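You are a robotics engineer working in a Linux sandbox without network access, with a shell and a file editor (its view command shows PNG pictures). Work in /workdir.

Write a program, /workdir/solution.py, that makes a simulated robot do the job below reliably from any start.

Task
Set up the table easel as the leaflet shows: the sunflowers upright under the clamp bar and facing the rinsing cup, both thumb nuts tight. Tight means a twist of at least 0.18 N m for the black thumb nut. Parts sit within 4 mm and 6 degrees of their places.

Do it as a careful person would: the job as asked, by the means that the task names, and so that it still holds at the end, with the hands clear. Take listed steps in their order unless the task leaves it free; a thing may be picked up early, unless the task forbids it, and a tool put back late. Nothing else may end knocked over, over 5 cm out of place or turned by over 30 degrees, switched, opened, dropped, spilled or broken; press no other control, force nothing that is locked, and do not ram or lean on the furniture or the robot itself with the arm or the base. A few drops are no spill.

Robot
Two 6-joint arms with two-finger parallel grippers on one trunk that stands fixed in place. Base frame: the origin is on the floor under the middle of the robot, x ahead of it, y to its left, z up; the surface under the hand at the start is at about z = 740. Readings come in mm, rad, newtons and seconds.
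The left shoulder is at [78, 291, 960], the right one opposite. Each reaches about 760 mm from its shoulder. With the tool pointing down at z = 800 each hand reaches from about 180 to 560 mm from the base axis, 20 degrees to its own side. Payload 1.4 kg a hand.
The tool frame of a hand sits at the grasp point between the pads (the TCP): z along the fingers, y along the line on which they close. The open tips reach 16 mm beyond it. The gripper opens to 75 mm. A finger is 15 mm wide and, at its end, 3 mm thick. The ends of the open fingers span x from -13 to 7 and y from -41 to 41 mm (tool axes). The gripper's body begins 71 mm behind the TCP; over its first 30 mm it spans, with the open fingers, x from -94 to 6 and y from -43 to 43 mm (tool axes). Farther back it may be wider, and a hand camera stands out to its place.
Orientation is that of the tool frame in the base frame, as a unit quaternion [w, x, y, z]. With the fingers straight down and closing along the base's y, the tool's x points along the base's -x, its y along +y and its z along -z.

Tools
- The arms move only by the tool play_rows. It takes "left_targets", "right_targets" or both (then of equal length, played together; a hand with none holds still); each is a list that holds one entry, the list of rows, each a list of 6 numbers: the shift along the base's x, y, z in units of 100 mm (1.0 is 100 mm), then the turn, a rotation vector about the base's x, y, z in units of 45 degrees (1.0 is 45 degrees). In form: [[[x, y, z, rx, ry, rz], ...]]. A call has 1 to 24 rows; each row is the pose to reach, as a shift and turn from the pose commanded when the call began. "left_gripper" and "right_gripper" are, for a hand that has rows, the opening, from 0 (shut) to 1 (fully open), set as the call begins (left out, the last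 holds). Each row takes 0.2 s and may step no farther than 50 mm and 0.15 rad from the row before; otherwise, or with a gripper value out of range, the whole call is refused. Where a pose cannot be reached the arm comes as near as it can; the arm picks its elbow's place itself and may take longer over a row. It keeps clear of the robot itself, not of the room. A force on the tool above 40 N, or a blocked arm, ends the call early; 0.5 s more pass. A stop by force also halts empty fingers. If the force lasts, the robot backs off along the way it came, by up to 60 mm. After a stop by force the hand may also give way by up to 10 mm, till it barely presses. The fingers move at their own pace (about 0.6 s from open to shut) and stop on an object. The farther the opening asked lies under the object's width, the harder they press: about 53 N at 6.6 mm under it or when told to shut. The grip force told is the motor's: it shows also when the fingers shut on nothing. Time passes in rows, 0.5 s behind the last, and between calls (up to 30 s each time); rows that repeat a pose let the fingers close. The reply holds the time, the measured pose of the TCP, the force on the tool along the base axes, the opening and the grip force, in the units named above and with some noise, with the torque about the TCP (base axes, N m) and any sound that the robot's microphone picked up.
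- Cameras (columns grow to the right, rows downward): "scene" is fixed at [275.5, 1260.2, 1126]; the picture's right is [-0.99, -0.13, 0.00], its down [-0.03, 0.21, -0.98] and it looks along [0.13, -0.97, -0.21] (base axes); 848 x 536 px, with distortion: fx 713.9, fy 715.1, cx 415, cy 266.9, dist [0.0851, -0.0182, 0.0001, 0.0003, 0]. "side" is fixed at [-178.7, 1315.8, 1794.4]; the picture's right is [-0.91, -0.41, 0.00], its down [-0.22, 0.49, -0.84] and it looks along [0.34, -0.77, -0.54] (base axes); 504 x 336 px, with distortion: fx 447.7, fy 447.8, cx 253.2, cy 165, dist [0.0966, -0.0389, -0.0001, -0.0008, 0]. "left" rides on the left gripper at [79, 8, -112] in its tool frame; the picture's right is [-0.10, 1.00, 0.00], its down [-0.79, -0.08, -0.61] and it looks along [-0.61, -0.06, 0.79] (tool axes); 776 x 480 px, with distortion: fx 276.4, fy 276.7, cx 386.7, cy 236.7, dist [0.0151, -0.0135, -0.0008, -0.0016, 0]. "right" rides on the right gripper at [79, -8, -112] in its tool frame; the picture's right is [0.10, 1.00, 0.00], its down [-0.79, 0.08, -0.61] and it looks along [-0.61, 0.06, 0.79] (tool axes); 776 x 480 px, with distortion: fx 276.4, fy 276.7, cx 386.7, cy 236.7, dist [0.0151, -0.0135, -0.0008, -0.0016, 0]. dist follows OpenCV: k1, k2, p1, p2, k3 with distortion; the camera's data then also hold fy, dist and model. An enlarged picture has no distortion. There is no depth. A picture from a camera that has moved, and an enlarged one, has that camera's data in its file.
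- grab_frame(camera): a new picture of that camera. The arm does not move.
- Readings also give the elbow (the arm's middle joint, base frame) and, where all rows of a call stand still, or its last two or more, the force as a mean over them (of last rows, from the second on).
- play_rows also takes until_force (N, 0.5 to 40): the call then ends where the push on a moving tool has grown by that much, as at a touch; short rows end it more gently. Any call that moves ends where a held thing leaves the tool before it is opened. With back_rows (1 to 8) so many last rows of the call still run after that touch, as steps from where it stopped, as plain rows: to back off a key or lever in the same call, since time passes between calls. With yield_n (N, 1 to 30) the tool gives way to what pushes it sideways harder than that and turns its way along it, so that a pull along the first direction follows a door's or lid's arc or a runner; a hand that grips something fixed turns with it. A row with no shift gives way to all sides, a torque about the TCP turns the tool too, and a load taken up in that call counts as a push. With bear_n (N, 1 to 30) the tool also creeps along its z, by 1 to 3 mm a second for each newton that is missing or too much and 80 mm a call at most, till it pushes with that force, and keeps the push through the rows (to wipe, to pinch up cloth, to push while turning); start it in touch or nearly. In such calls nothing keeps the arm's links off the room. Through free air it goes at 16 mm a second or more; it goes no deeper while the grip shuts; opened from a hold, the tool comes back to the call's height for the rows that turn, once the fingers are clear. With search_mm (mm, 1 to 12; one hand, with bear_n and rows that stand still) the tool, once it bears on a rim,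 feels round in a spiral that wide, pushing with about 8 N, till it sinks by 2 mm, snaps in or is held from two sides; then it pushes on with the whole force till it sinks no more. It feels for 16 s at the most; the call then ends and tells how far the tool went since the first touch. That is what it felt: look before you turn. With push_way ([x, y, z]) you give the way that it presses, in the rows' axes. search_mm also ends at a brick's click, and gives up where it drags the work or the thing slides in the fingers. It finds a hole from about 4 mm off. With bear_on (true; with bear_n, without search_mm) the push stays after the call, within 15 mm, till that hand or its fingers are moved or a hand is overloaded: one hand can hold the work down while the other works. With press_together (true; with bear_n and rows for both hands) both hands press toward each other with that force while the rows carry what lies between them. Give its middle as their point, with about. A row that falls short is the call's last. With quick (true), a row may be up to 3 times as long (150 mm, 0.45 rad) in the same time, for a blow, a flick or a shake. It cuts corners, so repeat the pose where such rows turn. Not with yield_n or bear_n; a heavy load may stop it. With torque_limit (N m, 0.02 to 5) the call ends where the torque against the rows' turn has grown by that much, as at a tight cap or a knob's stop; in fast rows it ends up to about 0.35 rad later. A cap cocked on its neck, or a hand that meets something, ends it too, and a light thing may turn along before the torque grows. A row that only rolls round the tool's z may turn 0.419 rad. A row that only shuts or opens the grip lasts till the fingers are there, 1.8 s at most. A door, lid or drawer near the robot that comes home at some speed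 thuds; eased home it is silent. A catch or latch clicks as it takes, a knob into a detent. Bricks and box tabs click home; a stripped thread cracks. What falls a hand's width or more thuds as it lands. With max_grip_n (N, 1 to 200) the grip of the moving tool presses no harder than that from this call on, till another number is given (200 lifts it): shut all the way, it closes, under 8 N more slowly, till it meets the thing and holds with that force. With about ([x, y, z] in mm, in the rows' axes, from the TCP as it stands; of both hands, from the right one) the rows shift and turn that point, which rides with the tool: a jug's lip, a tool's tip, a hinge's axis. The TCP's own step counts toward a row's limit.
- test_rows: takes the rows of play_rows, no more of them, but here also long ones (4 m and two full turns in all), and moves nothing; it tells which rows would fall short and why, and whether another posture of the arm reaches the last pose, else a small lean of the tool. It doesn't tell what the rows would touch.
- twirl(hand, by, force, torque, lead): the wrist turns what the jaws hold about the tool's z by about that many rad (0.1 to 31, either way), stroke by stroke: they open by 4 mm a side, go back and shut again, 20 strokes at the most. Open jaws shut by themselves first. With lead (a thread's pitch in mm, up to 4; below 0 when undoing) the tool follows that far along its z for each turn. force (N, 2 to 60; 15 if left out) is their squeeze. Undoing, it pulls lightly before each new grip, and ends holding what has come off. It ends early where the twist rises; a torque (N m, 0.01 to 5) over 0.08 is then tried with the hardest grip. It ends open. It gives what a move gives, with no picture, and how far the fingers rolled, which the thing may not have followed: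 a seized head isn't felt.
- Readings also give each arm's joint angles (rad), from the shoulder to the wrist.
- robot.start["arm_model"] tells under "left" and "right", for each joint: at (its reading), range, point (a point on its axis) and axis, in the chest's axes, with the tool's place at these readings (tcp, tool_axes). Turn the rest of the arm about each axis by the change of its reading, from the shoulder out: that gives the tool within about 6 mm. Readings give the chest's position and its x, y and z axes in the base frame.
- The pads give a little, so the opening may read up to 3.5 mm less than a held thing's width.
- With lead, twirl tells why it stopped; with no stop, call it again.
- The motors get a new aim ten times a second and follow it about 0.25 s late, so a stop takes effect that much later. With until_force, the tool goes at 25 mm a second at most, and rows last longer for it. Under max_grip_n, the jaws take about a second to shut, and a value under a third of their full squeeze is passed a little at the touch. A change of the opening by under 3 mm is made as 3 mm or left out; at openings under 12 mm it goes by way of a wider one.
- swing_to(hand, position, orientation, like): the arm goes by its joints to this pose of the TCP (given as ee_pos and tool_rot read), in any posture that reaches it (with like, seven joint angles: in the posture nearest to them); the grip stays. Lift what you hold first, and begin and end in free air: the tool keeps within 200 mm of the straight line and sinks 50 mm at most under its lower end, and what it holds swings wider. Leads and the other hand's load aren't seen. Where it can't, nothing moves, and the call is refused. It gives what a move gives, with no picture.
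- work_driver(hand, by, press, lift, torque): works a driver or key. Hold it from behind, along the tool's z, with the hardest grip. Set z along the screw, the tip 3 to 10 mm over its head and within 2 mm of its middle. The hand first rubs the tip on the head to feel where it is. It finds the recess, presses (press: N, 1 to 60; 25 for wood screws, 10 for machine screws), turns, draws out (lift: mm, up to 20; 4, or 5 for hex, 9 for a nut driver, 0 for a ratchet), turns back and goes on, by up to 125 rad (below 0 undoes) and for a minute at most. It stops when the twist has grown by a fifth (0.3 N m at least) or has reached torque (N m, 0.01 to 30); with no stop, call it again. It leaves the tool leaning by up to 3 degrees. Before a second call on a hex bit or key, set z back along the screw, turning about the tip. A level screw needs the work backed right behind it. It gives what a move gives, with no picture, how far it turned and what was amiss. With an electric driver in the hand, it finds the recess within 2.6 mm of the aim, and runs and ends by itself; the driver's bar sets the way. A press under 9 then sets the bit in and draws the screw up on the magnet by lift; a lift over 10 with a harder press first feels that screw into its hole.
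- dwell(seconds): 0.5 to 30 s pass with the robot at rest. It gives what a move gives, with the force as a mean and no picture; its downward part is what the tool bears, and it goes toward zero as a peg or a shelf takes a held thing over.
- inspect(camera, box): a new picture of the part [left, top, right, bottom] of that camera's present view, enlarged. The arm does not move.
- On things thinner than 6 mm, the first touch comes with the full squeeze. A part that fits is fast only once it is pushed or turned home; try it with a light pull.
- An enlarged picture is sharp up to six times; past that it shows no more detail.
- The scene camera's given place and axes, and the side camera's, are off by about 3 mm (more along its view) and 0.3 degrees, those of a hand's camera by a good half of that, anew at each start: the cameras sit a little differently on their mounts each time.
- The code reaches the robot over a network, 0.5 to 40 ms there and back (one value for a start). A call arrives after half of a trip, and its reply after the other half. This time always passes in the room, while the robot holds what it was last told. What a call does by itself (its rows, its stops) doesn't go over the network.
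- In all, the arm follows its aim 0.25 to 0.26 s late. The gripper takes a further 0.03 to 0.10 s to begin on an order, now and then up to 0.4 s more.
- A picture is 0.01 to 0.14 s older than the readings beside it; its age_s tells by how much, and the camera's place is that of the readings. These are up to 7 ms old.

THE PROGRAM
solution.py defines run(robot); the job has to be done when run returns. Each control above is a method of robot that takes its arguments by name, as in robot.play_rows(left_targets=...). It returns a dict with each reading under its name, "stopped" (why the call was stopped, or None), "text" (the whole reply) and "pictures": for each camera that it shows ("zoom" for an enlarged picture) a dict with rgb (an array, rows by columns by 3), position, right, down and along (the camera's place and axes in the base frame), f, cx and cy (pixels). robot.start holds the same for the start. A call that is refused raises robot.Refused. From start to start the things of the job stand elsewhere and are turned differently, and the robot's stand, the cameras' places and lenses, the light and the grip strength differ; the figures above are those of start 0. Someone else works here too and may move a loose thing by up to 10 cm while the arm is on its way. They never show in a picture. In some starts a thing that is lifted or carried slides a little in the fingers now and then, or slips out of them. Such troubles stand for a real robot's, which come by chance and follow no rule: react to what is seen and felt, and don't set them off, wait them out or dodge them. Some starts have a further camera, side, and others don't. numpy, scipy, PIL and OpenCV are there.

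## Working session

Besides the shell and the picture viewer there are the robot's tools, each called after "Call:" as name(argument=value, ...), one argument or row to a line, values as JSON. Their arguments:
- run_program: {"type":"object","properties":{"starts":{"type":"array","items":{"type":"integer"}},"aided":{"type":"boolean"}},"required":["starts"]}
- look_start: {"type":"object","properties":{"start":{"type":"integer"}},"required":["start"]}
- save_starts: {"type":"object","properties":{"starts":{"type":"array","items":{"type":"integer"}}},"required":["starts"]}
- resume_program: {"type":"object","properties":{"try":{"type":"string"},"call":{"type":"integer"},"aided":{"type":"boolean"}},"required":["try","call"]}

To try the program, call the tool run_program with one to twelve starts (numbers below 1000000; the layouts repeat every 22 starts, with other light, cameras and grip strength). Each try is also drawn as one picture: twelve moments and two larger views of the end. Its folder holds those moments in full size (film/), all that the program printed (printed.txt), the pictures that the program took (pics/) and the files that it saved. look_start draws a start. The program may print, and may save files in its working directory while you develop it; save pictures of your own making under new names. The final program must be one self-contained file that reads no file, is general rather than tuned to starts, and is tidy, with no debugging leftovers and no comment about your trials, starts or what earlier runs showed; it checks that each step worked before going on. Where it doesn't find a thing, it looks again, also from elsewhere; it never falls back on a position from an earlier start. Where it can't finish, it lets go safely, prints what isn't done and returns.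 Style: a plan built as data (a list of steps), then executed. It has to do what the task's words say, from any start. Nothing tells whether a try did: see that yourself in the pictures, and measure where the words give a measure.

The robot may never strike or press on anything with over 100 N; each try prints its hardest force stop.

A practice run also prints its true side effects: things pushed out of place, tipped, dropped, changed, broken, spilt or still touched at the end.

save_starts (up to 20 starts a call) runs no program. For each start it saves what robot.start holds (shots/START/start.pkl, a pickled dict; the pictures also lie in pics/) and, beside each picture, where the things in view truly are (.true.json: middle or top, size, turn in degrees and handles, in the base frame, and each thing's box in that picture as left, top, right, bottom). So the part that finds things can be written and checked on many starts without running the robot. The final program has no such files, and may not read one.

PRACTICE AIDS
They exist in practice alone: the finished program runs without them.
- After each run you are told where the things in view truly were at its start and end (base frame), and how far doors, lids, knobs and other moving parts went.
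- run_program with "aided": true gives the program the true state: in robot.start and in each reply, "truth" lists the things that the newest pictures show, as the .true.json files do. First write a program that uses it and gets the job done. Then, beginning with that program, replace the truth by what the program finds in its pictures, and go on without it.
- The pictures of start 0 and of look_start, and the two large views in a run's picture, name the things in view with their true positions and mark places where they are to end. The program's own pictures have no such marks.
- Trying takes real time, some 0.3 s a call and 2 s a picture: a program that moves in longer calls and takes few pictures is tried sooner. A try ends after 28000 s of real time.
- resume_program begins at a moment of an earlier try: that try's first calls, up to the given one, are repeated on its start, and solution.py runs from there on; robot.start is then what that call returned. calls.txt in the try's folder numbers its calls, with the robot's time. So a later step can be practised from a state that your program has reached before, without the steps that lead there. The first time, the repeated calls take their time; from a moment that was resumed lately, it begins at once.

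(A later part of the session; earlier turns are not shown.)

```bash
cd /workdir; cat src/j_hands.py
```

```text
# ---------------------------------------------------------------- handling the parts

GRIP, HAUL_PRESS = dict(cup=18.0, canvas=30.0, nut=30.0), 5.0
PARKED = {hand: inverse(hand, pose((205, 500 * s, 975), tool_axes(0.95 * s, 0.25))) for hand, s in SIDE.items()}


class Hands:
    """Takes, carries, fits and lets go of parts, and raises a Setback wherever that does not work out."""

    def __init__(self, rig, eyes, planner):
        self.rig, self.eyes, self.planner, self.world = rig, eyes, planner, rig.world
        self.foot, self.grips = self.world.parts["foot"], {}

    def space(self, hand, opening=0.0):
        world = self.world
        load = [part for part in world.present() if world.carrier(part) == hand]
        return Space(world, hand, max(opening, world.opening[hand]),
                     load=[(part.shape, inv(world.tool(hand)) @ world.place(part)) for part in load])

    def check(self, hand, stopped):
        """Raise if the held part is gone or the move was cut short."""
        part = self.world.held(hand)
        if part and self.world.opening[hand] < self.grips[hand].width - 6:
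            self.rig.grip(hand, self.grips[hand].width + SNUG)
            self.lose(part)
            raise Setback(f"the {part.kind} slipped out of the fingers")
        if stopped:
            raise Setback(f"the {hand} arm stopped: {stopped}")

    def lose(self, part):
        """A part is not where it was thought to be: it has fallen along its way down, or lies somewhere else."""
        world, T = self.world, self.world.place(part)
        part.last, part.fitted = T[:3, 3], False
        if part is self.foot:
            world.put(part, None, flat_pose(*T[:2, 3], yaw_of(T)), doubt((5, 5, 0.05), (0.02, 0.02, 3)))
        elif isinstance(part.parent, str) and self.engaged(part, 25.0):
            world.attach(part, self.foot)
        elif part.parent is not None:
            part.parent, part.local, part.dropped = None, None, True
        part.sure = False

    def confirm(self, parts, cameras, points=None):
        missing = self.eyes.watch(parts, cameras, points)
        for part in missing:
            if part.parent is None:
                self.lose(part)
        if missing:
            raise Setback(f"the {missing[0].kind} is not where it was expected")

    def heed(self):
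        """Raise if one of the other loose parts has not shown in its place in the last pictures."""
        for part in self.world.present():
            if part.sure and part.misses > 1 and part.parent is None and part.kind in GRASPS:
                self.lose(part)
                raise Setback(f"the {part.kind} has been moved")

    # Through free air

    def travel(self, hand, q, opening=None, then=()):
        """Go to a posture; the other arm first gets out of its way, and of the postures that follow."""
        space = self.space(hand, opening or 0.0)
        way = space.route(self.world.q[hand], q) if space.gap_to_other(np.array([q, *then])).min() > 25 else None
        if way is None:
            self.park(OTHER[hand])
            way = self.space(hand, opening or 0.0).route(self.world.q[hand], q, 4000)
        self.go(hand, way, opening)

    def go(self, hand, way, opening=None):
        if way is None:
            raise Setback(f"the {hand} arm has no free way")
        for q in way[1:]:
            self.check(hand, self.rig.follow(hand, [q], 0.7 if self.world.held(hand) else 1.0, opening=opening))

    def park(self, hand):
        if not np.allclose(self.world.q[hand], PARKED[hand], atol=0.1):
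            self.go(hand, self.space(hand).route(self.world.q[hand], PARKED[hand], 4000))

    def slide(self, hand, *targets, **options):
        self.check(hand, self.rig.slide(hand, *targets, **options))

    # Taking and letting go

    def pads(self, hand):
        return self.world.tool(hand) @ pose(PAD)

    def grasp(self, part, hold):
        """Go to a part, looking at it on the way, and shut the fingers on it."""
        world, hand, before = self.world, hold.hand, self.world.place(part)

        def aim(distance):
            T = world.place(part)
            if np.linalg.norm(apply(T, part.shape.corners) - apply(before, part.shape.corners), axis=1).max() > 18:
                raise Setback(f"the {part.kind} has moved")
            return backoff(rocked(T, T @ hold.tool, hold.tilt)[0], distance)

        opening = min(hold.width + (GAPE + 40 * abs(hold.tilt) if part.parent is None else SNUG), 75.0)
        self.travel(hand, world.joints(hand, aim(55.0)), opening, then=[world.joints(hand, aim(0.0))])
        self.confirm([part], [hand, "scene"])
        self.heed()
        self.slide(hand, aim(20.0))
        self.confirm([part], [hand], around(apply(aim(0.0), PAD), 90))
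        self.slide(hand, aim(10.0), aim(1.5), pace=0.3)
        self.rig.settle(hand, aim(0.0), apply(aim(0.0), PAD), 1.2, 1.2, 3)
        if hold.tilt:
            T = world.place(part)
            gripped = rocked(T, T @ hold.tool, hold.tilt)[1]
            self.rig.bear(hand, [between(aim(0.0), gripped, s) for s in np.linspace(0.1, 1, 10)],
                          T[:3, 3], np.zeros(3), opening=0.0, max_grip_n=6.0)
            part.local = turned(T, T[:3, 0] * hold.tilt, T[:3, 3])
            world.loosen(part, doubt(3.0, 4.0))
        self.shut(part, hold)

    def squeeze(self, hand, width, force):
        """Shut the fingers; tells whether they came to rest on something of this width."""
        for _ in range(4):
            self.rig.grip(hand, 0.0, max_grip_n=force)
            excess = self.world.opening[hand] - width
            if excess < 0.7 and self.rig.reply[hand + "_grasp_force"] > 0.6 * min(force, 40.0):
                break
        return -5.0 < excess < 2.5

    def shut(self, part, hold, force=None):
        world, hand = self.world, hold.hand
        if not self.squeeze(hand, hold.width, force or GRIP.get(part.kind, 200.0)):
            self.rig.grip(hand, min(hold.width + GAPE, 75.0))
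            self.withdraw(hand)
            raise Setback(f"the fingers did not get hold of the {part.kind}")
        self.grips[hand], part.fitted, part.dropped = hold, False, False
        part.rest = part.local if part.parent is None else part.rest
        world.attach(part, hand)
        world.loosen(part, doubt((0.7, 2.0, 0.7), (1.5, 1.0, 1.5)), self.pads(hand))
        world.assume(part, hand, inv(hold.tool), self.pads(hand), doubt((30, 0.3, 30), (0.4, 30, 0.3)))

    def review(self, hand, cameras, size, points=None, others=()):
        """Look how the held part sits; it may have slid between the pads by about `size` mm or degrees."""
        part = self.world.held(hand)
        self.world.loosen(part, doubt((size, 0.05, size), (0.1, size, 0.1)), self.pads(hand))
        self.confirm([part, *others], cameras, points)

    def pick(self, part, hold):
        self.grasp(part, hold)
        up = self.world.place(part)[:3, 2] if hold.tilt else EZ
        T = shifted(self.world.tool(hold.hand), 18 * up)
        self.slide(hold.hand, T, shifted(T, (LIFT + headroom(hold.tilt) - 18) * EZ), pace=0.3)
        if part.kind == "canvas":
            self.world.loosen(self.world.parts["block"], doubt((6, 6, 0), (0, 0, 3)))
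        self.review(hold.hand, [hold.hand, "scene"], 2.0)

    def open(self, hand, width):
        """Ease the push and open the fingers a little wider than the thing between them."""
        T = self.world.tool(hand)
        self.rig.bear(hand, [T], T[:3, 3], np.zeros(3))
        self.rig.grip(hand, min(width + SNUG, 75.0))

    def release(self, hand, parent):
        """Let go of the held part and draw back."""
        world, part = self.world, self.world.held(hand)
        self.open(hand, self.grips[hand].width)
        world.attach(part, parent)
        world.loosen(part, doubt(1.0, 1.0))
        self.withdraw(hand)
        return part

    def withdraw(self, hand):
        T = self.world.tool(hand)
        ways = [backoff(T, 55.0), shifted(T, -55 * T[:3, 2]), shifted(T, 55 * EZ),
                backoff(T, 28.0), shifted(T, -28 * T[:3, 2])]
        q = self.world.joints(hand, np.array([[between(T, B, s) for s in (0.15, 0.3, 0.6, 1.0)] for B in ways]))
        gaps = self.space(hand).clearance(q.reshape(-1, 6)).reshape(len(ways), -1)
        scores = (np.minimum(gaps.min(1), 4.0) + 0.1 * np.minimum(gaps[:, -1], 20.0)
                  + 100 * np.minimum(slack(q).min(1), 0.0))
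        self.slide(hand, ways[np.argmax(scores - 0.1 * np.arange(len(ways)))], pace=0.35)

    def orient(self, hand, scores):
        """Give the held part the one of its equivalent frames that scores best where it is going."""
        part, hold = self.world.held(hand), self.grips[hand]
        if scores[hold.index].max() == NONE:
            raise Setback(f"the {part.kind} cannot be taken to its place as it is held")
        tool = GRASPS[part.kind].poses[hold.index, scores[hold.index].argmax()]
        self.world.relabel(part, hold.tool @ inv(tool))
        self.grips[hand] = hold._replace(tool=tool)

    def put_down(self, hand, spot):
        """Set the held part on the table."""
        world, part = self.world, self.world.held(hand)
        scene, grip = self.planner.scene(), self.grips[hand]
        self.orient(hand, self.planner.holds(hand, part, spot, scene, among=only(part, grip)))
        above, down = (world.joints(hand, shifted(spot, height * EZ) @ inv(part.local)) for height in (LIFT, 0.0))
        self.travel(hand, above, then=[down])
        self.review(hand, [hand, "scene"], 3.0)
        self.heed()
        self.slide(hand, shifted(spot, 7 * EZ) @ inv(part.local), pace=0.4)
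        self.rig.settle(hand, shifted(spot, 5 * EZ) @ inv(part.local), spot[:3, 3], 1.5, 0.8, 2)
        self.touch_down(hand, spot)
        self.let_stand(hand, spot)

    def touch_down(self, hand, spot):
        part = self.world.held(hand)
        for _ in range(10):
            height = self.world.place(part)[2, 3] - spot[2, 3]
            poses = [shifted(spot, (height - k) * EZ) @ inv(part.local) for k in (1.5, 3.0)]
            self.check(hand, self.rig.bear(hand, poses, spot[:3, 3], -1.0 * EZ * (height < 2)))
            now = self.world.place(part)[2, 3] - spot[2, 3]
            if now < -4 or now < 1.5 and height - now < 1.0:
                break
        if now > 5:
            self.slide(hand, shifted(self.world.tool(hand), LIFT / 2 * EZ), pace=0.3)
            raise Setback(f"something lies under the {part.kind}")

    def let_stand(self, hand, spot):
        """Let go of a part that stands on the table as `spot` does, and look where it is."""
        world, part = self.world, self.release(hand, None)
        T, middle = world.place(part), pose(apply(world.place(part), part.shape.middle))
        level = turned(spot, rotvec(T[:3, :3] @ spot[:3, :3].T) * EZ, spot[:3, 3])
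        level[:2, 3] += (middle[:3, 3] - apply(level, part.shape.middle))[:2]
        world.put(part, None, level, np.zeros(6))
        world.loosen(part, doubt((3, 3, 0.05), (0.02, 0.02, 2)), middle)
        self.confirm([part], [hand, "scene"])

    def convey(self, move):
        """Carry out a Haul or a Carry."""
        if isinstance(move, Haul):
            return self.haul(move)
        self.pick(move.part, move.hold)
        if move.spot is not None:
            self.put_down(move.hold.hand, move.spot)

    def haul(self, haul):
        """Press a fingertip on a part and drag it over the table."""
        world, part, hand, before = self.world, haul.part, haul.hand, self.world.place(haul.part)
        above = world.joints(hand, shifted(haul.tools[0], LIFT * EZ))
        self.travel(hand, above, 0.0, then=world.joints(hand, haul.tools))
        self.confirm([part], [hand, "scene"])
        tip = min(apply(haul.tools[0], FINGERTIPS), key=lambda corner: corner[2])
        shift = apply(world.place(part) @ inv(before), tip) - tip
        if np.linalg.norm(shift) > 18:
            raise Setback(f"the {part.kind} has moved")
        tools = shifted(haul.tools, shift)
        self.slide(hand, shifted(tools[0], 4 * EZ), pace=0.3)
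        self.rig.settle(hand, shifted(tools[0], 3 * EZ), tip + shift, 2.0, 2.0, 2)
        along = unit(tools[-1, :3, 3] - tools[0, :3, 3])
        stopped = (self.rig.bear(hand, tools[[0]], tip, -1.5 * EZ)
                   or self.rig.bear(hand, tools[[0, 0]], tip, -HAUL_PRESS * EZ)
                   or self.rig.bear(hand, tools, tip, HAUL_PRESS * (0.3 * along - EZ)))
        self.rig.bear(hand, [world.tool(hand)], tip, np.zeros(3))
        world.put(part, None, haul.end, doubt(20.0, 10.0))
        self.lose(part)
        self.slide(hand, shifted(world.tool(hand), LIFT * EZ), pace=0.35, opening=GAPE)
        self.check(hand, stopped)

    def move_foot(self, hold, way):
        world, hand = self.world, hold.hand
        above = world.joints(hand, backoff(way[0] @ hold.tool, 55.0))
        self.travel(hand, above, then=world.joints(hand, way @ hold.tool))
        self.grasp(self.foot, hold)
        lifted = way[1, 2, 3] > TABLE + 1
        heights = [2.0] * (len(way) - 2) + [8.0 if lifted else 2.0]
        targets = [shifted(T, height * EZ) @ inv(self.foot.local) for T, height in zip(way[1:], heights)]
        self.slide(hand, *targets, pace=0.35)
        if lifted:
            self.review(hand, [hand, "scene"], 3.0)
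            self.touch_down(hand, way[-1])
        self.let_stand(hand, way[-1])

    # Fitting a part

    def seat(self, part, height=0.0):
        """The pose that a part should have at a height above its place, going by what it rests on."""
        world, seat, site = self.world, SEATS[part.name], self.world.place(self.foot)
        T = site @ shifted(seat.pose, height * EZ)
        if seat.bases == ("foot",):
            return T
        moves = [world.place(world.parts[name]) @ inv(site @ SEATS[name].pose) for name in seat.bases]
        if len(moves) == 1:
            return moves[0] @ T
        a, b = (apply(move @ T, x * EX) for move, x in zip(moves, (-POST_X, POST_X)))
        return pose((a + b) / 2, rot(EZ * np.cross(T[:3, 0], unit(b - a))[2]) @ T[:3, :3])

    def height(self, part):
        return (inv(self.seat(part)) @ self.world.place(part))[2, 3]

    def misfit(self, part, height=None):
        """How far (mm) and how askew (degrees) a part is from the line to its place, or from one height on it."""
        D = inv(self.seat(part, self.height(part) if height is None else height)) @ self.world.place(part)
        turn = math.acos(min(D[2, 2], 1.0)) if part.kind in ("nut", "cup") else np.linalg.norm(rotvec(D[:3, :3]))
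        return np.linalg.norm(D[:3, 3]), turn / DEG

    def engaged(self, part, above=0.0):
        """Whether a part is in line with its place and below the first opening on its way, or so far above it."""
        if part is self.foot:
            return False
        shift, turn = self.misfit(part)
        return shift < 9 and turn < 12 and -8 < self.height(part) < SEATS[part.name].mouths[0][0] + above

    def caught(self, part):
        """Whether a part is so far down its way that it would stay in it when let go of."""
        if not self.engaged(part):
            return False
        mouth = min(mouth for mouth, play in SEATS[part.name].mouths if play)
        return self.height(part) < mouth - (0.7 if part.kind == "nut" else min(mouth / 3, 8.0))

    def aim(self, part, height, sideways=(0, 0), yaw=0.0):
        return self.seat(part, height) @ pose((*sideways, 0), rot(EZ * yaw)) @ inv(part.local)

    def focus(self, part, height):
        """Points around the spot where a part meets what it goes on."""
        half = np.clip(part.shape.hi[0] + 25, 50, 110)
        return apply(self.seat(part, height), [(x, y, z) for x in (-half, half) for y in (-40, 40) for z in (-55, 60)])

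    def bases(self, part):
        return [self.world.parts[name] for name in SEATS[part.name].bases]

    def disturb(self, size):
        """Allow that the easel has been pushed about by so many millimetres."""
        self.world.loosen(self.foot, doubt((size, size, 0.05), (0.05 * size, 0.05 * size, size / 2)))
        self.world.sway(0.15 * min(size, 2.0))

    def examine(self, hand, part, size):
        """Look from all sides how the held part stands to its place; either may have moved by about `size`."""
        self.disturb(size)
        self.review(hand, self.eyes.fixed[:1] + [OTHER[hand], hand] + self.eyes.fixed[1:], size,
                    self.focus(part, self.height(part)), [self.foot])

    def prospects(self, hand):
        """Scores [grasp, symmetry] for taking the held part to its place as it is held."""
        part = self.world.held(hand)
        site, grip = self.world.place(self.foot), self.grips[hand]
        return self.planner.seat_scores(hand, part, site, self.planner.scene(), only(part, grip))

    def bring(self, hand):
        """Carry the held part over its place, with the other hand's camera set to watch."""
        world, part = self.world, self.world.held(hand)
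        self.orient(hand, self.prospects(hand))
        top, turns = SEATS[part.name].mouths[0][0], (0.0, 0.5, 1.0) if part.kind == "nut" else (0.0,)
        down = world.joints(hand, np.array([self.aim(part, top + HOVER), self.aim(part, top / 2)]
                                           + [self.aim(part, 0.0, yaw=-turn * FIRST_STROKE * NOTCH) for turn in turns]))
        if slack(down).min() < 0:
            raise Setback(f"the {part.kind} cannot be taken to its place as it is held")
        higher = world.joints(hand, np.array([self.aim(part, top + h) for h in (32, 24)]))
        self.travel(hand, next((q for q in higher if slack(q) > 0.02), down[0]), then=down)
        self.station(OTHER[hand], part, down)
        self.examine(hand, part, 3.0)

    def station(self, hand, part, keep_clear):
        points = self.focus(part, SEATS[part.name].mouths[0][0] - 10)
        for q in self.eyes.best_viewpoints(hand, points, part, self.bases(part), keep_clear):
            way = self.space(hand).route(self.world.q[hand], q)
            if way:
                return self.go(hand, way)

    def align(self, hand, part, mouth, play):
        """Stop just above an opening and set the part over it."""
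        if self.height(part) > mouth + 7:
            self.slide(hand, self.aim(part, mouth + 7), pace=0.3)
        self.examine(hand, part, 0.7)
        self.rig.settle(hand, self.aim(part, mouth + 3.5), self.seat(part, mouth + 3.5)[:3, 3], play * 1.3, 0.5, 4)
        self.check(hand, None)

    def sink(self, hand, part, end, step):
        """Lower the part to a height, working it round where it catches; tells whether it got there."""
        stalls, lowest = 0, self.height(part)
        for _ in range(20 + int(lowest - end) // 3):
            height = self.height(part)
            if height < end + 0.7 or stalls and end == 0 and lowest < 2.5:
                return True
            if stalls == 7:
                break
            goal = lowest - (2.5 if stalls else np.clip(lowest - end, 2.5, step))
            if stalls:
                angles, radius = np.arange(8) * math.pi / 4 * (-1) ** stalls, min(1.2 + 0.6 * stalls, 3.2)
                poses = [self.aim(part, goal, (radius * math.cos(a), radius * math.sin(a)),
                                  0.4 * radius * DEG * math.sin(1.5 * a)) for a in angles]
            else:
                poses = [self.aim(part, h) for h in np.linspace(height, goal, 3)[1:-1]]
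            poses.append(self.aim(part, goal))
            self.check(hand, self.rig.bear(hand, poses, self.seat(part, height)[:3, 3], -min(stalls, 4) * EZ))
            stalls = stalls + 1 if lowest - self.height(part) < max(0.3 * (lowest - goal), 1.2 * bool(stalls)) else 0
            lowest = min(lowest, self.height(part))
            if stalls in (2, 4, 6):
                self.examine(hand, part, 1.5)
                lowest = self.height(part)
        return False

    def insert(self, hand):
        part = self.world.held(hand)
        for mouth, play in SEATS[part.name].mouths:
            if self.height(part) > mouth - 4:
                if play:
                    self.align(hand, part, mouth, play)
                if not (self.sink(hand, part, mouth + 3, 10.0) and self.sink(hand, part, max(mouth - 5, 0), 2.5)):
                    raise Setback(f"the {part.kind} does not go in")
        if not self.sink(hand, part, 0, 10.0):
            raise Setback(f"the {part.kind} does not go all the way down")
        home = self.aim(part, self.height(part) - 2)
        self.check(hand, self.rig.bear(hand, [home] * 2, self.seat(part)[:3, 3], -4.0 * EZ))

    def lift_out(self, hand):
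        part = self.world.held(hand)
        top = SEATS[part.name].mouths[0][0] + HOVER
        self.slide(hand, *[self.aim(part, h) for h in np.linspace(self.height(part), top, 4)[1:]], pace=0.25)

    def suppose(self, part, height):
        """Take a part to be on its way down at about this height, with the play that it has there."""
        self.world.put(part, self.foot, inv(self.world.place(self.foot)) @ self.seat(part, height), np.zeros(6))
        play = doubt((3.0, 0.6, 2.0), (2.0, 0.5, 0.5)) if part.kind == "canvas" else doubt((0.6, 0.6, 2.0), 0.9)
        self.world.loosen(part, play, self.seat(part, height + min(part.shape.middle[2], 20.0)))

    def inspect(self, part, cameras):
        """Look whether a part that has been let go of sits in its place."""
        self.suppose(part, 0.0)
        self.disturb(1.5)
        if self.eyes.watch([self.foot, part], cameras, self.focus(part, 0.0)):
            part.sure = False
            raise Setback(f"the {part.kind} does not show in its place")
        shift, turn = self.misfit(part, min(self.height(part), 0.0))
        part.fitted = shift < 3.0 and turn < 4.0
        if not part.fitted:
            raise Setback(f"the {part.kind} sits {shift:.0f} mm and {turn:.0f} degrees off its place")

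    def trace(self, part):
        """Look along a part's way down for where it has come to rest."""
        top = SEATS[part.name].mouths[0][0]
        self.disturb(3.0)
        points = np.vstack([self.focus(part, 0.0), self.focus(part, top)])
        self.confirm([self.foot], self.eyes.fixed + list(SIDE), points)
        heights, backing = np.linspace(0, top, int(top / 7) + 2), []
        for height in heights:
            self.suppose(part, height)
            backing.append(sum(self.eyes.backing(part)) * (1.0 if height else 1.05))
        self.suppose(part, heights[np.argmax(backing)])
        part.sure = self.eyes.accept(part)
```

```bash
cd /workdir; cat src/l_job.py src/f_rig.py
```

```text
# ---------------------------------------------------------------- the job

Step = namedtuple("Step", "text action part")
ATTEMPTS = 8
LOOKOUTS = [{hand: inverse(hand, pose((x, y * s, z), tool_axes(heading * s, lean))) for hand, s in SIDE.items()}
            for x, y, z, heading, lean in ((330, 280, 1080, -0.15, 0.6), (300, 440, 1080, 0.2, 0.55),
                                           (420, 200, 1100, -0.3, 0.5))]


def succeeds(text, action, *arguments, tries=1):
    """Try something; whatever keeps it from working is reported, so that the arms can still be brought to safety."""
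    for _ in range(tries):
        try:
            action(*arguments)
            return True
        except Exception as trouble:
            print(f"{text}: {trouble}")
    return False


class Job:
    """The actions that the plan's steps are made of; each can be taken up again after a setback."""

    def __init__(self, robot):
        self.world = World(robot.start)
        self.rig, self.planner = Rig(robot, self.world), Planner(self.world)
        self.eyes, self.finder = Eyes(self.rig), Finder(self.rig)
        self.hands = Hands(self.rig, self.eyes, self.planner)
        self.wrench, self.foot = Wrench(self.hands), self.hands.foot

    # Finding

    def look_from(self, postures, thorough=False):
        """Take each free hand to the first of its postures that it has a way to, and look."""
        for hand, some in postures.items():
            for q in () if self.world.held(hand) else some:
                space = self.hands.space(hand)
                way = space.clearance(q[None])[0] > CRUISE and space.route(self.world.q[hand], q, 120)
                if way:
                    self.hands.go(hand, way)
                    break
        self.finder.scan(list(SIDE) + self.eyes.fixed, thorough)

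    def locate(self, parts):
        """Find those of the parts whose place is not known, looking from ever more places."""
        for round_ in range(len(LOOKOUTS) + 3):
            for part in parts:
                if not part.sure and part.parent is self.foot and self.foot.sure:
                    self.hands.trace(part)
            missing = [part for part in parts if not part.sure]
            if not missing:
                return
            postures = {hand: [q] for hand, q in LOOKOUTS[round_ - 1].items()} if 0 < round_ <= len(LOOKOUTS) else {}
            if round_ > len(LOOKOUTS) and missing[0].last is not None:
                target = np.r_[missing[0].last[:2], TABLE]
                postures = {hand: self.eyes.viewpoints(hand, target, (330,), (45, 70))[round_ % 2::6] for hand in SIDE}
            self.look_from(postures, thorough=round_ > 1)
        missing = [part.kind for part in parts if not part.sure]
        if missing:
            raise Setback("cannot find the " + ", ".join(missing))

    # Steps

    def survey(self, _):
        self.look_from({})
        self.look_from({hand: [q] for hand, q in LOOKOUTS[0].items()})
        self.locate([self.foot] + [self.world.parts[name] for name in SEATS])
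        self.planner.rim = self.finder.rim()

    def take_stock(self, part):
        """Free the hands and make sure of the foot and of the parts from this one on; returns their names."""
        names = list(SEATS)[list(SEATS).index(part.name):]
        self.empty_hands()
        self.locate([self.foot] + [self.world.parts[name] for name in names])
        return names

    def gather(self, part):
        """While the foot is bare, bring nearer those parts from this one on that the easel will get in the way of."""
        for _ in range(4):
            names = self.take_stock(part)
            move = Siting(self.planner).early_move(self.world.place(self.foot), names)
            if not move:
                break
            self.hands.convey(move)

    def site(self, part):
        """Move the foot if the steps from this part on are easier with it elsewhere; tells whether it did."""
        names, siting = self.take_stock(part), Siting(self.planner)
        move = siting.best(self.world.place(self.foot), names)[1]
        if not move or siting.rating(move[1][-1], part.name) == HOPELESS:
            return False
        self.hands.move_foot(*move)
        return True

    def fetch(self, part):
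        """Get a part in hand, by a hold with which it can go on to its place; returns the hand."""
        hands, planner = self.hands, self.planner
        for _ in range(6):
            self.locate([self.foot, part])
            for hand in SIDE:
                if self.world.held(hand) is part and (hands.engaged(part) or hands.prospects(hand).max() > NONE):
                    return hand
            self.empty_hands()
            if part.parent is self.foot:
                move = planner.regrip(part, hands.seat(part), planner.scene(part))
            else:
                move = planner.transfer(part, self.world.place(self.foot), planner.scene(part))
            if isinstance(move, Hold):
                hands.grasp(part, move)
            elif move:
                hands.convey(move)
            elif not self.site(part):
                break
        raise Setback(f"found no way to take the {part.kind} to its place")

    def fit(self, part):
        hands = self.hands
        self.locate([self.foot, part])
        if part.parent is self.foot and hands.height(part) < 3.0:
            return hands.inspect(part, self.eyes.fixed + list(SIDE))
        hand = self.fetch(part)
        if not hands.engaged(part):
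            hands.bring(hand)
        hands.insert(hand)
        hands.release(hand, self.foot)
        hands.inspect(part, ["scene", OTHER[hand], hand])

    def screw(self, part):
        self.locate([self.foot, part])
        if part.parent is not self.foot:
            hand = self.fetch(part)
            if not self.hands.engaged(part):
                self.hands.bring(hand)
            self.wrench.start(hand)
        self.wrench.tighten(part)

    def finish(self, _):
        self.locate([self.foot])
        self.stand_back()
        self.hands.disturb(1.0)
        self.hands.confirm([self.foot], self.eyes.fixed)

    # When something goes wrong

    def set_aside(self, hand):
        self.hands.put_down(hand, self.planner.aside(self.hands.grips[hand], self.world.held(hand)))

    def empty_hands(self):
        for hand in SIDE:
            if self.world.held(hand):
                self.set_aside(hand)

    def stand_back(self):
        self.empty_hands()
        for hand in SIDE:
            self.hands.park(hand)

    def recover(self, attempt):
        """Look round and free the arms for another try; every other time a held part is put down, to be taken anew."""
        hands, world = self.hands, self.world
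        self.look_from({})
        for hand in SIDE:
            part = world.held(hand)
            if part is self.foot:
                spot = flat_pose(*world.place(part)[:2, 3], yaw_of(world.place(part)))
                hands.touch_down(hand, spot)
                hands.let_stand(hand, spot)
            elif part and hands.caught(part):
                hands.release(hand, self.foot).sure = False
            elif part:
                if hands.engaged(part):
                    hands.lift_out(hand)
                if attempt % 2 and part.kind != "canvas":
                    self.set_aside(hand)
            elif hands.space(hand).clearance(world.q[hand][None])[0] < 12:
                if self.rig.reply[hand + "_grasp_force"] > 3.0:
                    hands.open(hand, world.opening[hand])
                hands.withdraw(hand)

    def carry_out(self, step):
        """Do a step, trying again after each setback, with ever more varied grasps; tells whether it is done."""
        for attempt in range(ATTEMPTS):
            self.planner.whim = 0.8 * max(attempt - 1, 0)
            if succeeds(step.text, step.action, self, self.world.parts.get(step.part)):
                return True
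            succeeds("make ready again", self.recover, attempt, tries=2)
        succeeds("let go and stand back", self.stand_back, tries=3)
        return False


PLAN = [Step("find the parts", Job.survey, None),
        Step("stand the foot within reach", Job.site, "post1"),
        Step("lay the other parts within reach", Job.gather, "ledge"),
        Step("put the first upright into the foot", Job.fit, "post1"),
        Step("put the second upright into the foot", Job.fit, "post2"),
        Step("stand the easel within reach", Job.site, "ledge"),
        Step("slide the ledge down the uprights", Job.fit, "ledge"),
        Step("stand the canvas in the ledge", Job.fit, "canvas"),
        Step("slide the clamp bar onto the canvas", Job.fit, "clamp"),
        Step("put the head bar on the studs", Job.fit, "head"),
        Step("tighten the first thumb nut", Job.screw, "nut1"),
        Step("tighten the second thumb nut", Job.screw, "nut2"),
        Step("set the rinsing cup in its recess", Job.fit, "cup"),
        Step("take the hands clear", Job.finish, None)]


def run(robot):
    job = Job(robot)
    for done, step in enumerate(PLAN):
        if not job.carry_out(step):
            print("Not done: " + "; ".join(step.text for step in PLAN[done:]))
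            return
    print("The easel is set up.")
# ---------------------------------------------------------------- moving and looking

ROW_SHIFT, ROW_TURN, ROWS = 49.0, 0.147, 24
FRICTION = np.array([0.2, 0.75, 0.65, 0.55, 0.5, 0.4]) * DEG
FLEX, ASTRAY = 0.08, 9.0 * DEG
STIFFNESS = np.array([70.0, 70.0, 60.0, 18.0, 22.0, 14.0]) * 1000


class Setback(Exception):
    """Something did not work out."""


class Drive:
    """Keeps, for one arm, the commanded pose and how far each joint trails its command."""

    def __init__(self, hand, q):
        self.hand, self.aim = hand, forward(hand, q)
        self.way, self.strain = np.zeros(6), np.zeros(6)
        self.lead = np.column_stack([np.zeros(6), FRICTION])
        self.spread = np.array([np.diag([0.5 * DEG, 0.2 * DEG]) ** 2] * 6)

    def command(self, path, strain):
        """The commanded poses that drag the joints along a path, and strain them so much besides."""
        path = np.vstack([path[0], path[1:] + strain])
        if slack(path).min() < min(slack(path[0]), 0.0) - 0.02:
            raise Setback(f"the {self.hand} arm cannot reach so far")
        commands, last, self.strain = [], path[0].copy(), strain
        for q in path[1:]:
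            moving = np.abs(q - last) > 0.02 * DEG
            self.way[moving], last[moving] = np.sign(q - last)[moving], q[moving]
            commands.append(q + self.lead[:, 0] + self.way * self.lead[:, 1])
        return forward(self.hand, np.clip(commands, Q_LOW + 0.002, Q_HIGH - 0.002))

    def astray(self, q):
        return np.abs(inverse(self.hand, self.aim) - self.strain - q).max() > ASTRAY

    def learn(self, before, q):
        trail, travel = inverse(self.hand, self.aim) - q, min(np.linalg.norm(q - before), 1.0)
        for k in np.flatnonzero(self.way):
            self.spread[k] += np.diag([0.3 * DEG, 0.1 * DEG]) ** 2 * (travel + 0.03)
            h = np.array([1.0, self.way[k]])
            gain = self.spread[k] @ h / (h @ self.spread[k] @ h + (0.18 * DEG) ** 2)
            self.lead[k] += gain * (trail[k] - h @ self.lead[k])
            self.spread[k] -= np.outer(gain, h @ self.spread[k])
        self.lead[:, 1] = np.clip(self.lead[:, 1], 0.5 * FRICTION, 2.0 * FRICTION)

    def reset(self, q):
        """After a stop the command is only known to lie near the arm."""
        self.aim, self.way, self.strain = forward(self.hand, q), np.zeros(6), np.zeros(6)
        self.lead[:, 0] = 0.0
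        self.spread[:, 0, 0] += (0.7 * DEG) ** 2


class Rig:
    """The robot's controls, in terms of postures and true poses."""

    def __init__(self, robot, world):
        self.robot, self.world, self.reply = robot, world, robot.start
        self.drives = {hand: Drive(hand, world.q[hand]) for hand in SIDE}

    def read(self, reply):
        self.reply = reply
        for hand in SIDE:
            q = joints_of(hand, reply[hand + "_joint angles"])
            points, axes, T = chain(hand, q)
            J = np.cross(axes, T[:3, 3] - points).T
            miss = reply[hand + "_ee_pos"] - T[:3, 3]
            self.world.moved(hand, q + J.T @ np.linalg.solve(J @ J.T + 4000 * np.eye(3), miss))
            self.world.opening[hand] = reply[hand + "_width"]
        return reply.get("stopped")

    def play(self, hand, poses, opening=None, **options):
        """Send commanded poses as rows; tells why the robot stopped early, if it did."""
        drive, steps = self.drives[hand], []
        for A, B in zip([drive.aim, *poses], poses):
            d, r = gap(A, B)
            n = int(max(np.linalg.norm(d) / ROW_SHIFT, np.linalg.norm(r) / ROW_TURN)) + 1
            steps += [between(A, B, k / n) for k in range(1, n + 1)]
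        self.world.flexed(hand, np.zeros(6))
        if opening is not None:
            options[hand + "_gripper"] = float(np.clip(opening / 75.0, 0.0, 1.0))
        for first in range(0, len(steps), ROWS):
            moves = [gap(drive.aim, T) for T in steps[first:first + ROWS]]
            rows = [np.r_[d / 100, r / (45 * DEG)].tolist() for d, r in moves]
            try:
                stopped = self.read(self.robot.play_rows(**{hand + "_targets": [rows]}, **options))
            except self.robot.Refused as refusal:
                raise Setback(f"a move was refused: {refusal}") from None
            drive.aim = steps[first:first + ROWS][-1]
            if not stopped and drive.astray(self.world.q[hand]):
                stopped = "it fell short of its aim"
            if stopped:
                drive.reset(self.world.q[hand])
                return stopped
        return None

    def follow(self, hand, postures, pace=1.0, **options):
        """Move through the postures, at a share of the top speed and gently at both ends."""
        drive, before = self.drives[hand], self.world.q[hand]
        corners = [before, *postures]
        fine = np.vstack([before] + [np.linspace(a, b, int(np.abs(b - a).max() / 0.02) + 2)[1:]
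                                     for a, b in zip(corners, corners[1:])])
        T = forward(hand, fine)
        turns = np.arccos(np.clip(((T[1:, :3, :3] * T[:-1, :3, :3]).sum((1, 2)) - 1) / 2, -1, 1))
        shifts = np.linalg.norm(np.diff(T[:, :3, 3], axis=0), axis=1)
        length = np.r_[0.0, np.cumsum(np.maximum(shifts / 42.0, turns / 0.125) + 1e-9)] / pace
        count = int(length[-1] + 1.9) if length[-1] > 0.3 else 1
        speeds = np.minimum(np.minimum(np.arange(count) + 1.0, count - np.arange(count) - 0.4) / 2, 1.0)
        times = np.r_[0.0, np.cumsum(speeds)] / speeds.sum() * length[-1]
        path = np.column_stack([np.interp(times, length, column) for column in fine.T])
        stopped = self.play(hand, drive.command(path, np.zeros(6)), **options)
        if not stopped:
            drive.learn(before, self.world.q[hand])
        return stopped

    def slide(self, hand, *targets, pace=0.6, **options):
        """Move the tool on straight lines through true poses."""
        poses = []
        for A, B in zip([self.world.tool(hand), *targets], targets):
            d, r = gap(A, B)
            n = int(max(np.linalg.norm(d) / 12.0, np.linalg.norm(r) / 0.06)) + 1
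            poses += [between(A, B, k / n) for k in range(1, n + 1)]
        return self.follow(hand, self.world.joints(hand, np.array(poses)), pace, **options)

    def settle(self, hand, T, point, shift=0.4, turn=0.4, tries=5):
        """Bring the tool to a pose, with a point that is fixed to it within `shift` mm; tells how far off it is."""
        for attempt in range(tries + 1):
            now = self.world.tool(hand)
            miss = apply(now @ inv(T), point) - point
            off = max(np.linalg.norm(miss * (1, 1, 0.4)), np.linalg.norm(gap(now, T)[1]) / DEG * shift / turn)
            if off < shift or attempt == tries or self.slide(hand, T, pace=0.3):
                return off

    def bear(self, hand, poses, point, force, **options):
        """Move through true poses in touch with something, pushing at a point with a force besides."""
        points, axes, _ = chain(hand, self.world.q[hand])
        strain = np.cross(axes, point - points) @ force / STIFFNESS
        path = np.vstack([self.world.q[hand], self.world.joints(hand, np.array(poses))])
        stopped = self.play(hand, self.drives[hand].command(path, strain), **options)
        self.world.flexed(hand, FLEX * (self.world.q[hand] - path[-1] - strain))
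        return stopped

    def grip(self, hand, opening, rows=1, **options):
        return self.play(hand, [self.drives[hand].aim] * rows, opening, **options)

    def picture(self, camera, box=None):
        if box is None:
            picture = self.robot.grab_frame(camera=camera)["pictures"][camera]
        else:
            picture = self.robot.inspect(camera=camera, box=box)["pictures"]["zoom"]
        return View(picture)
```

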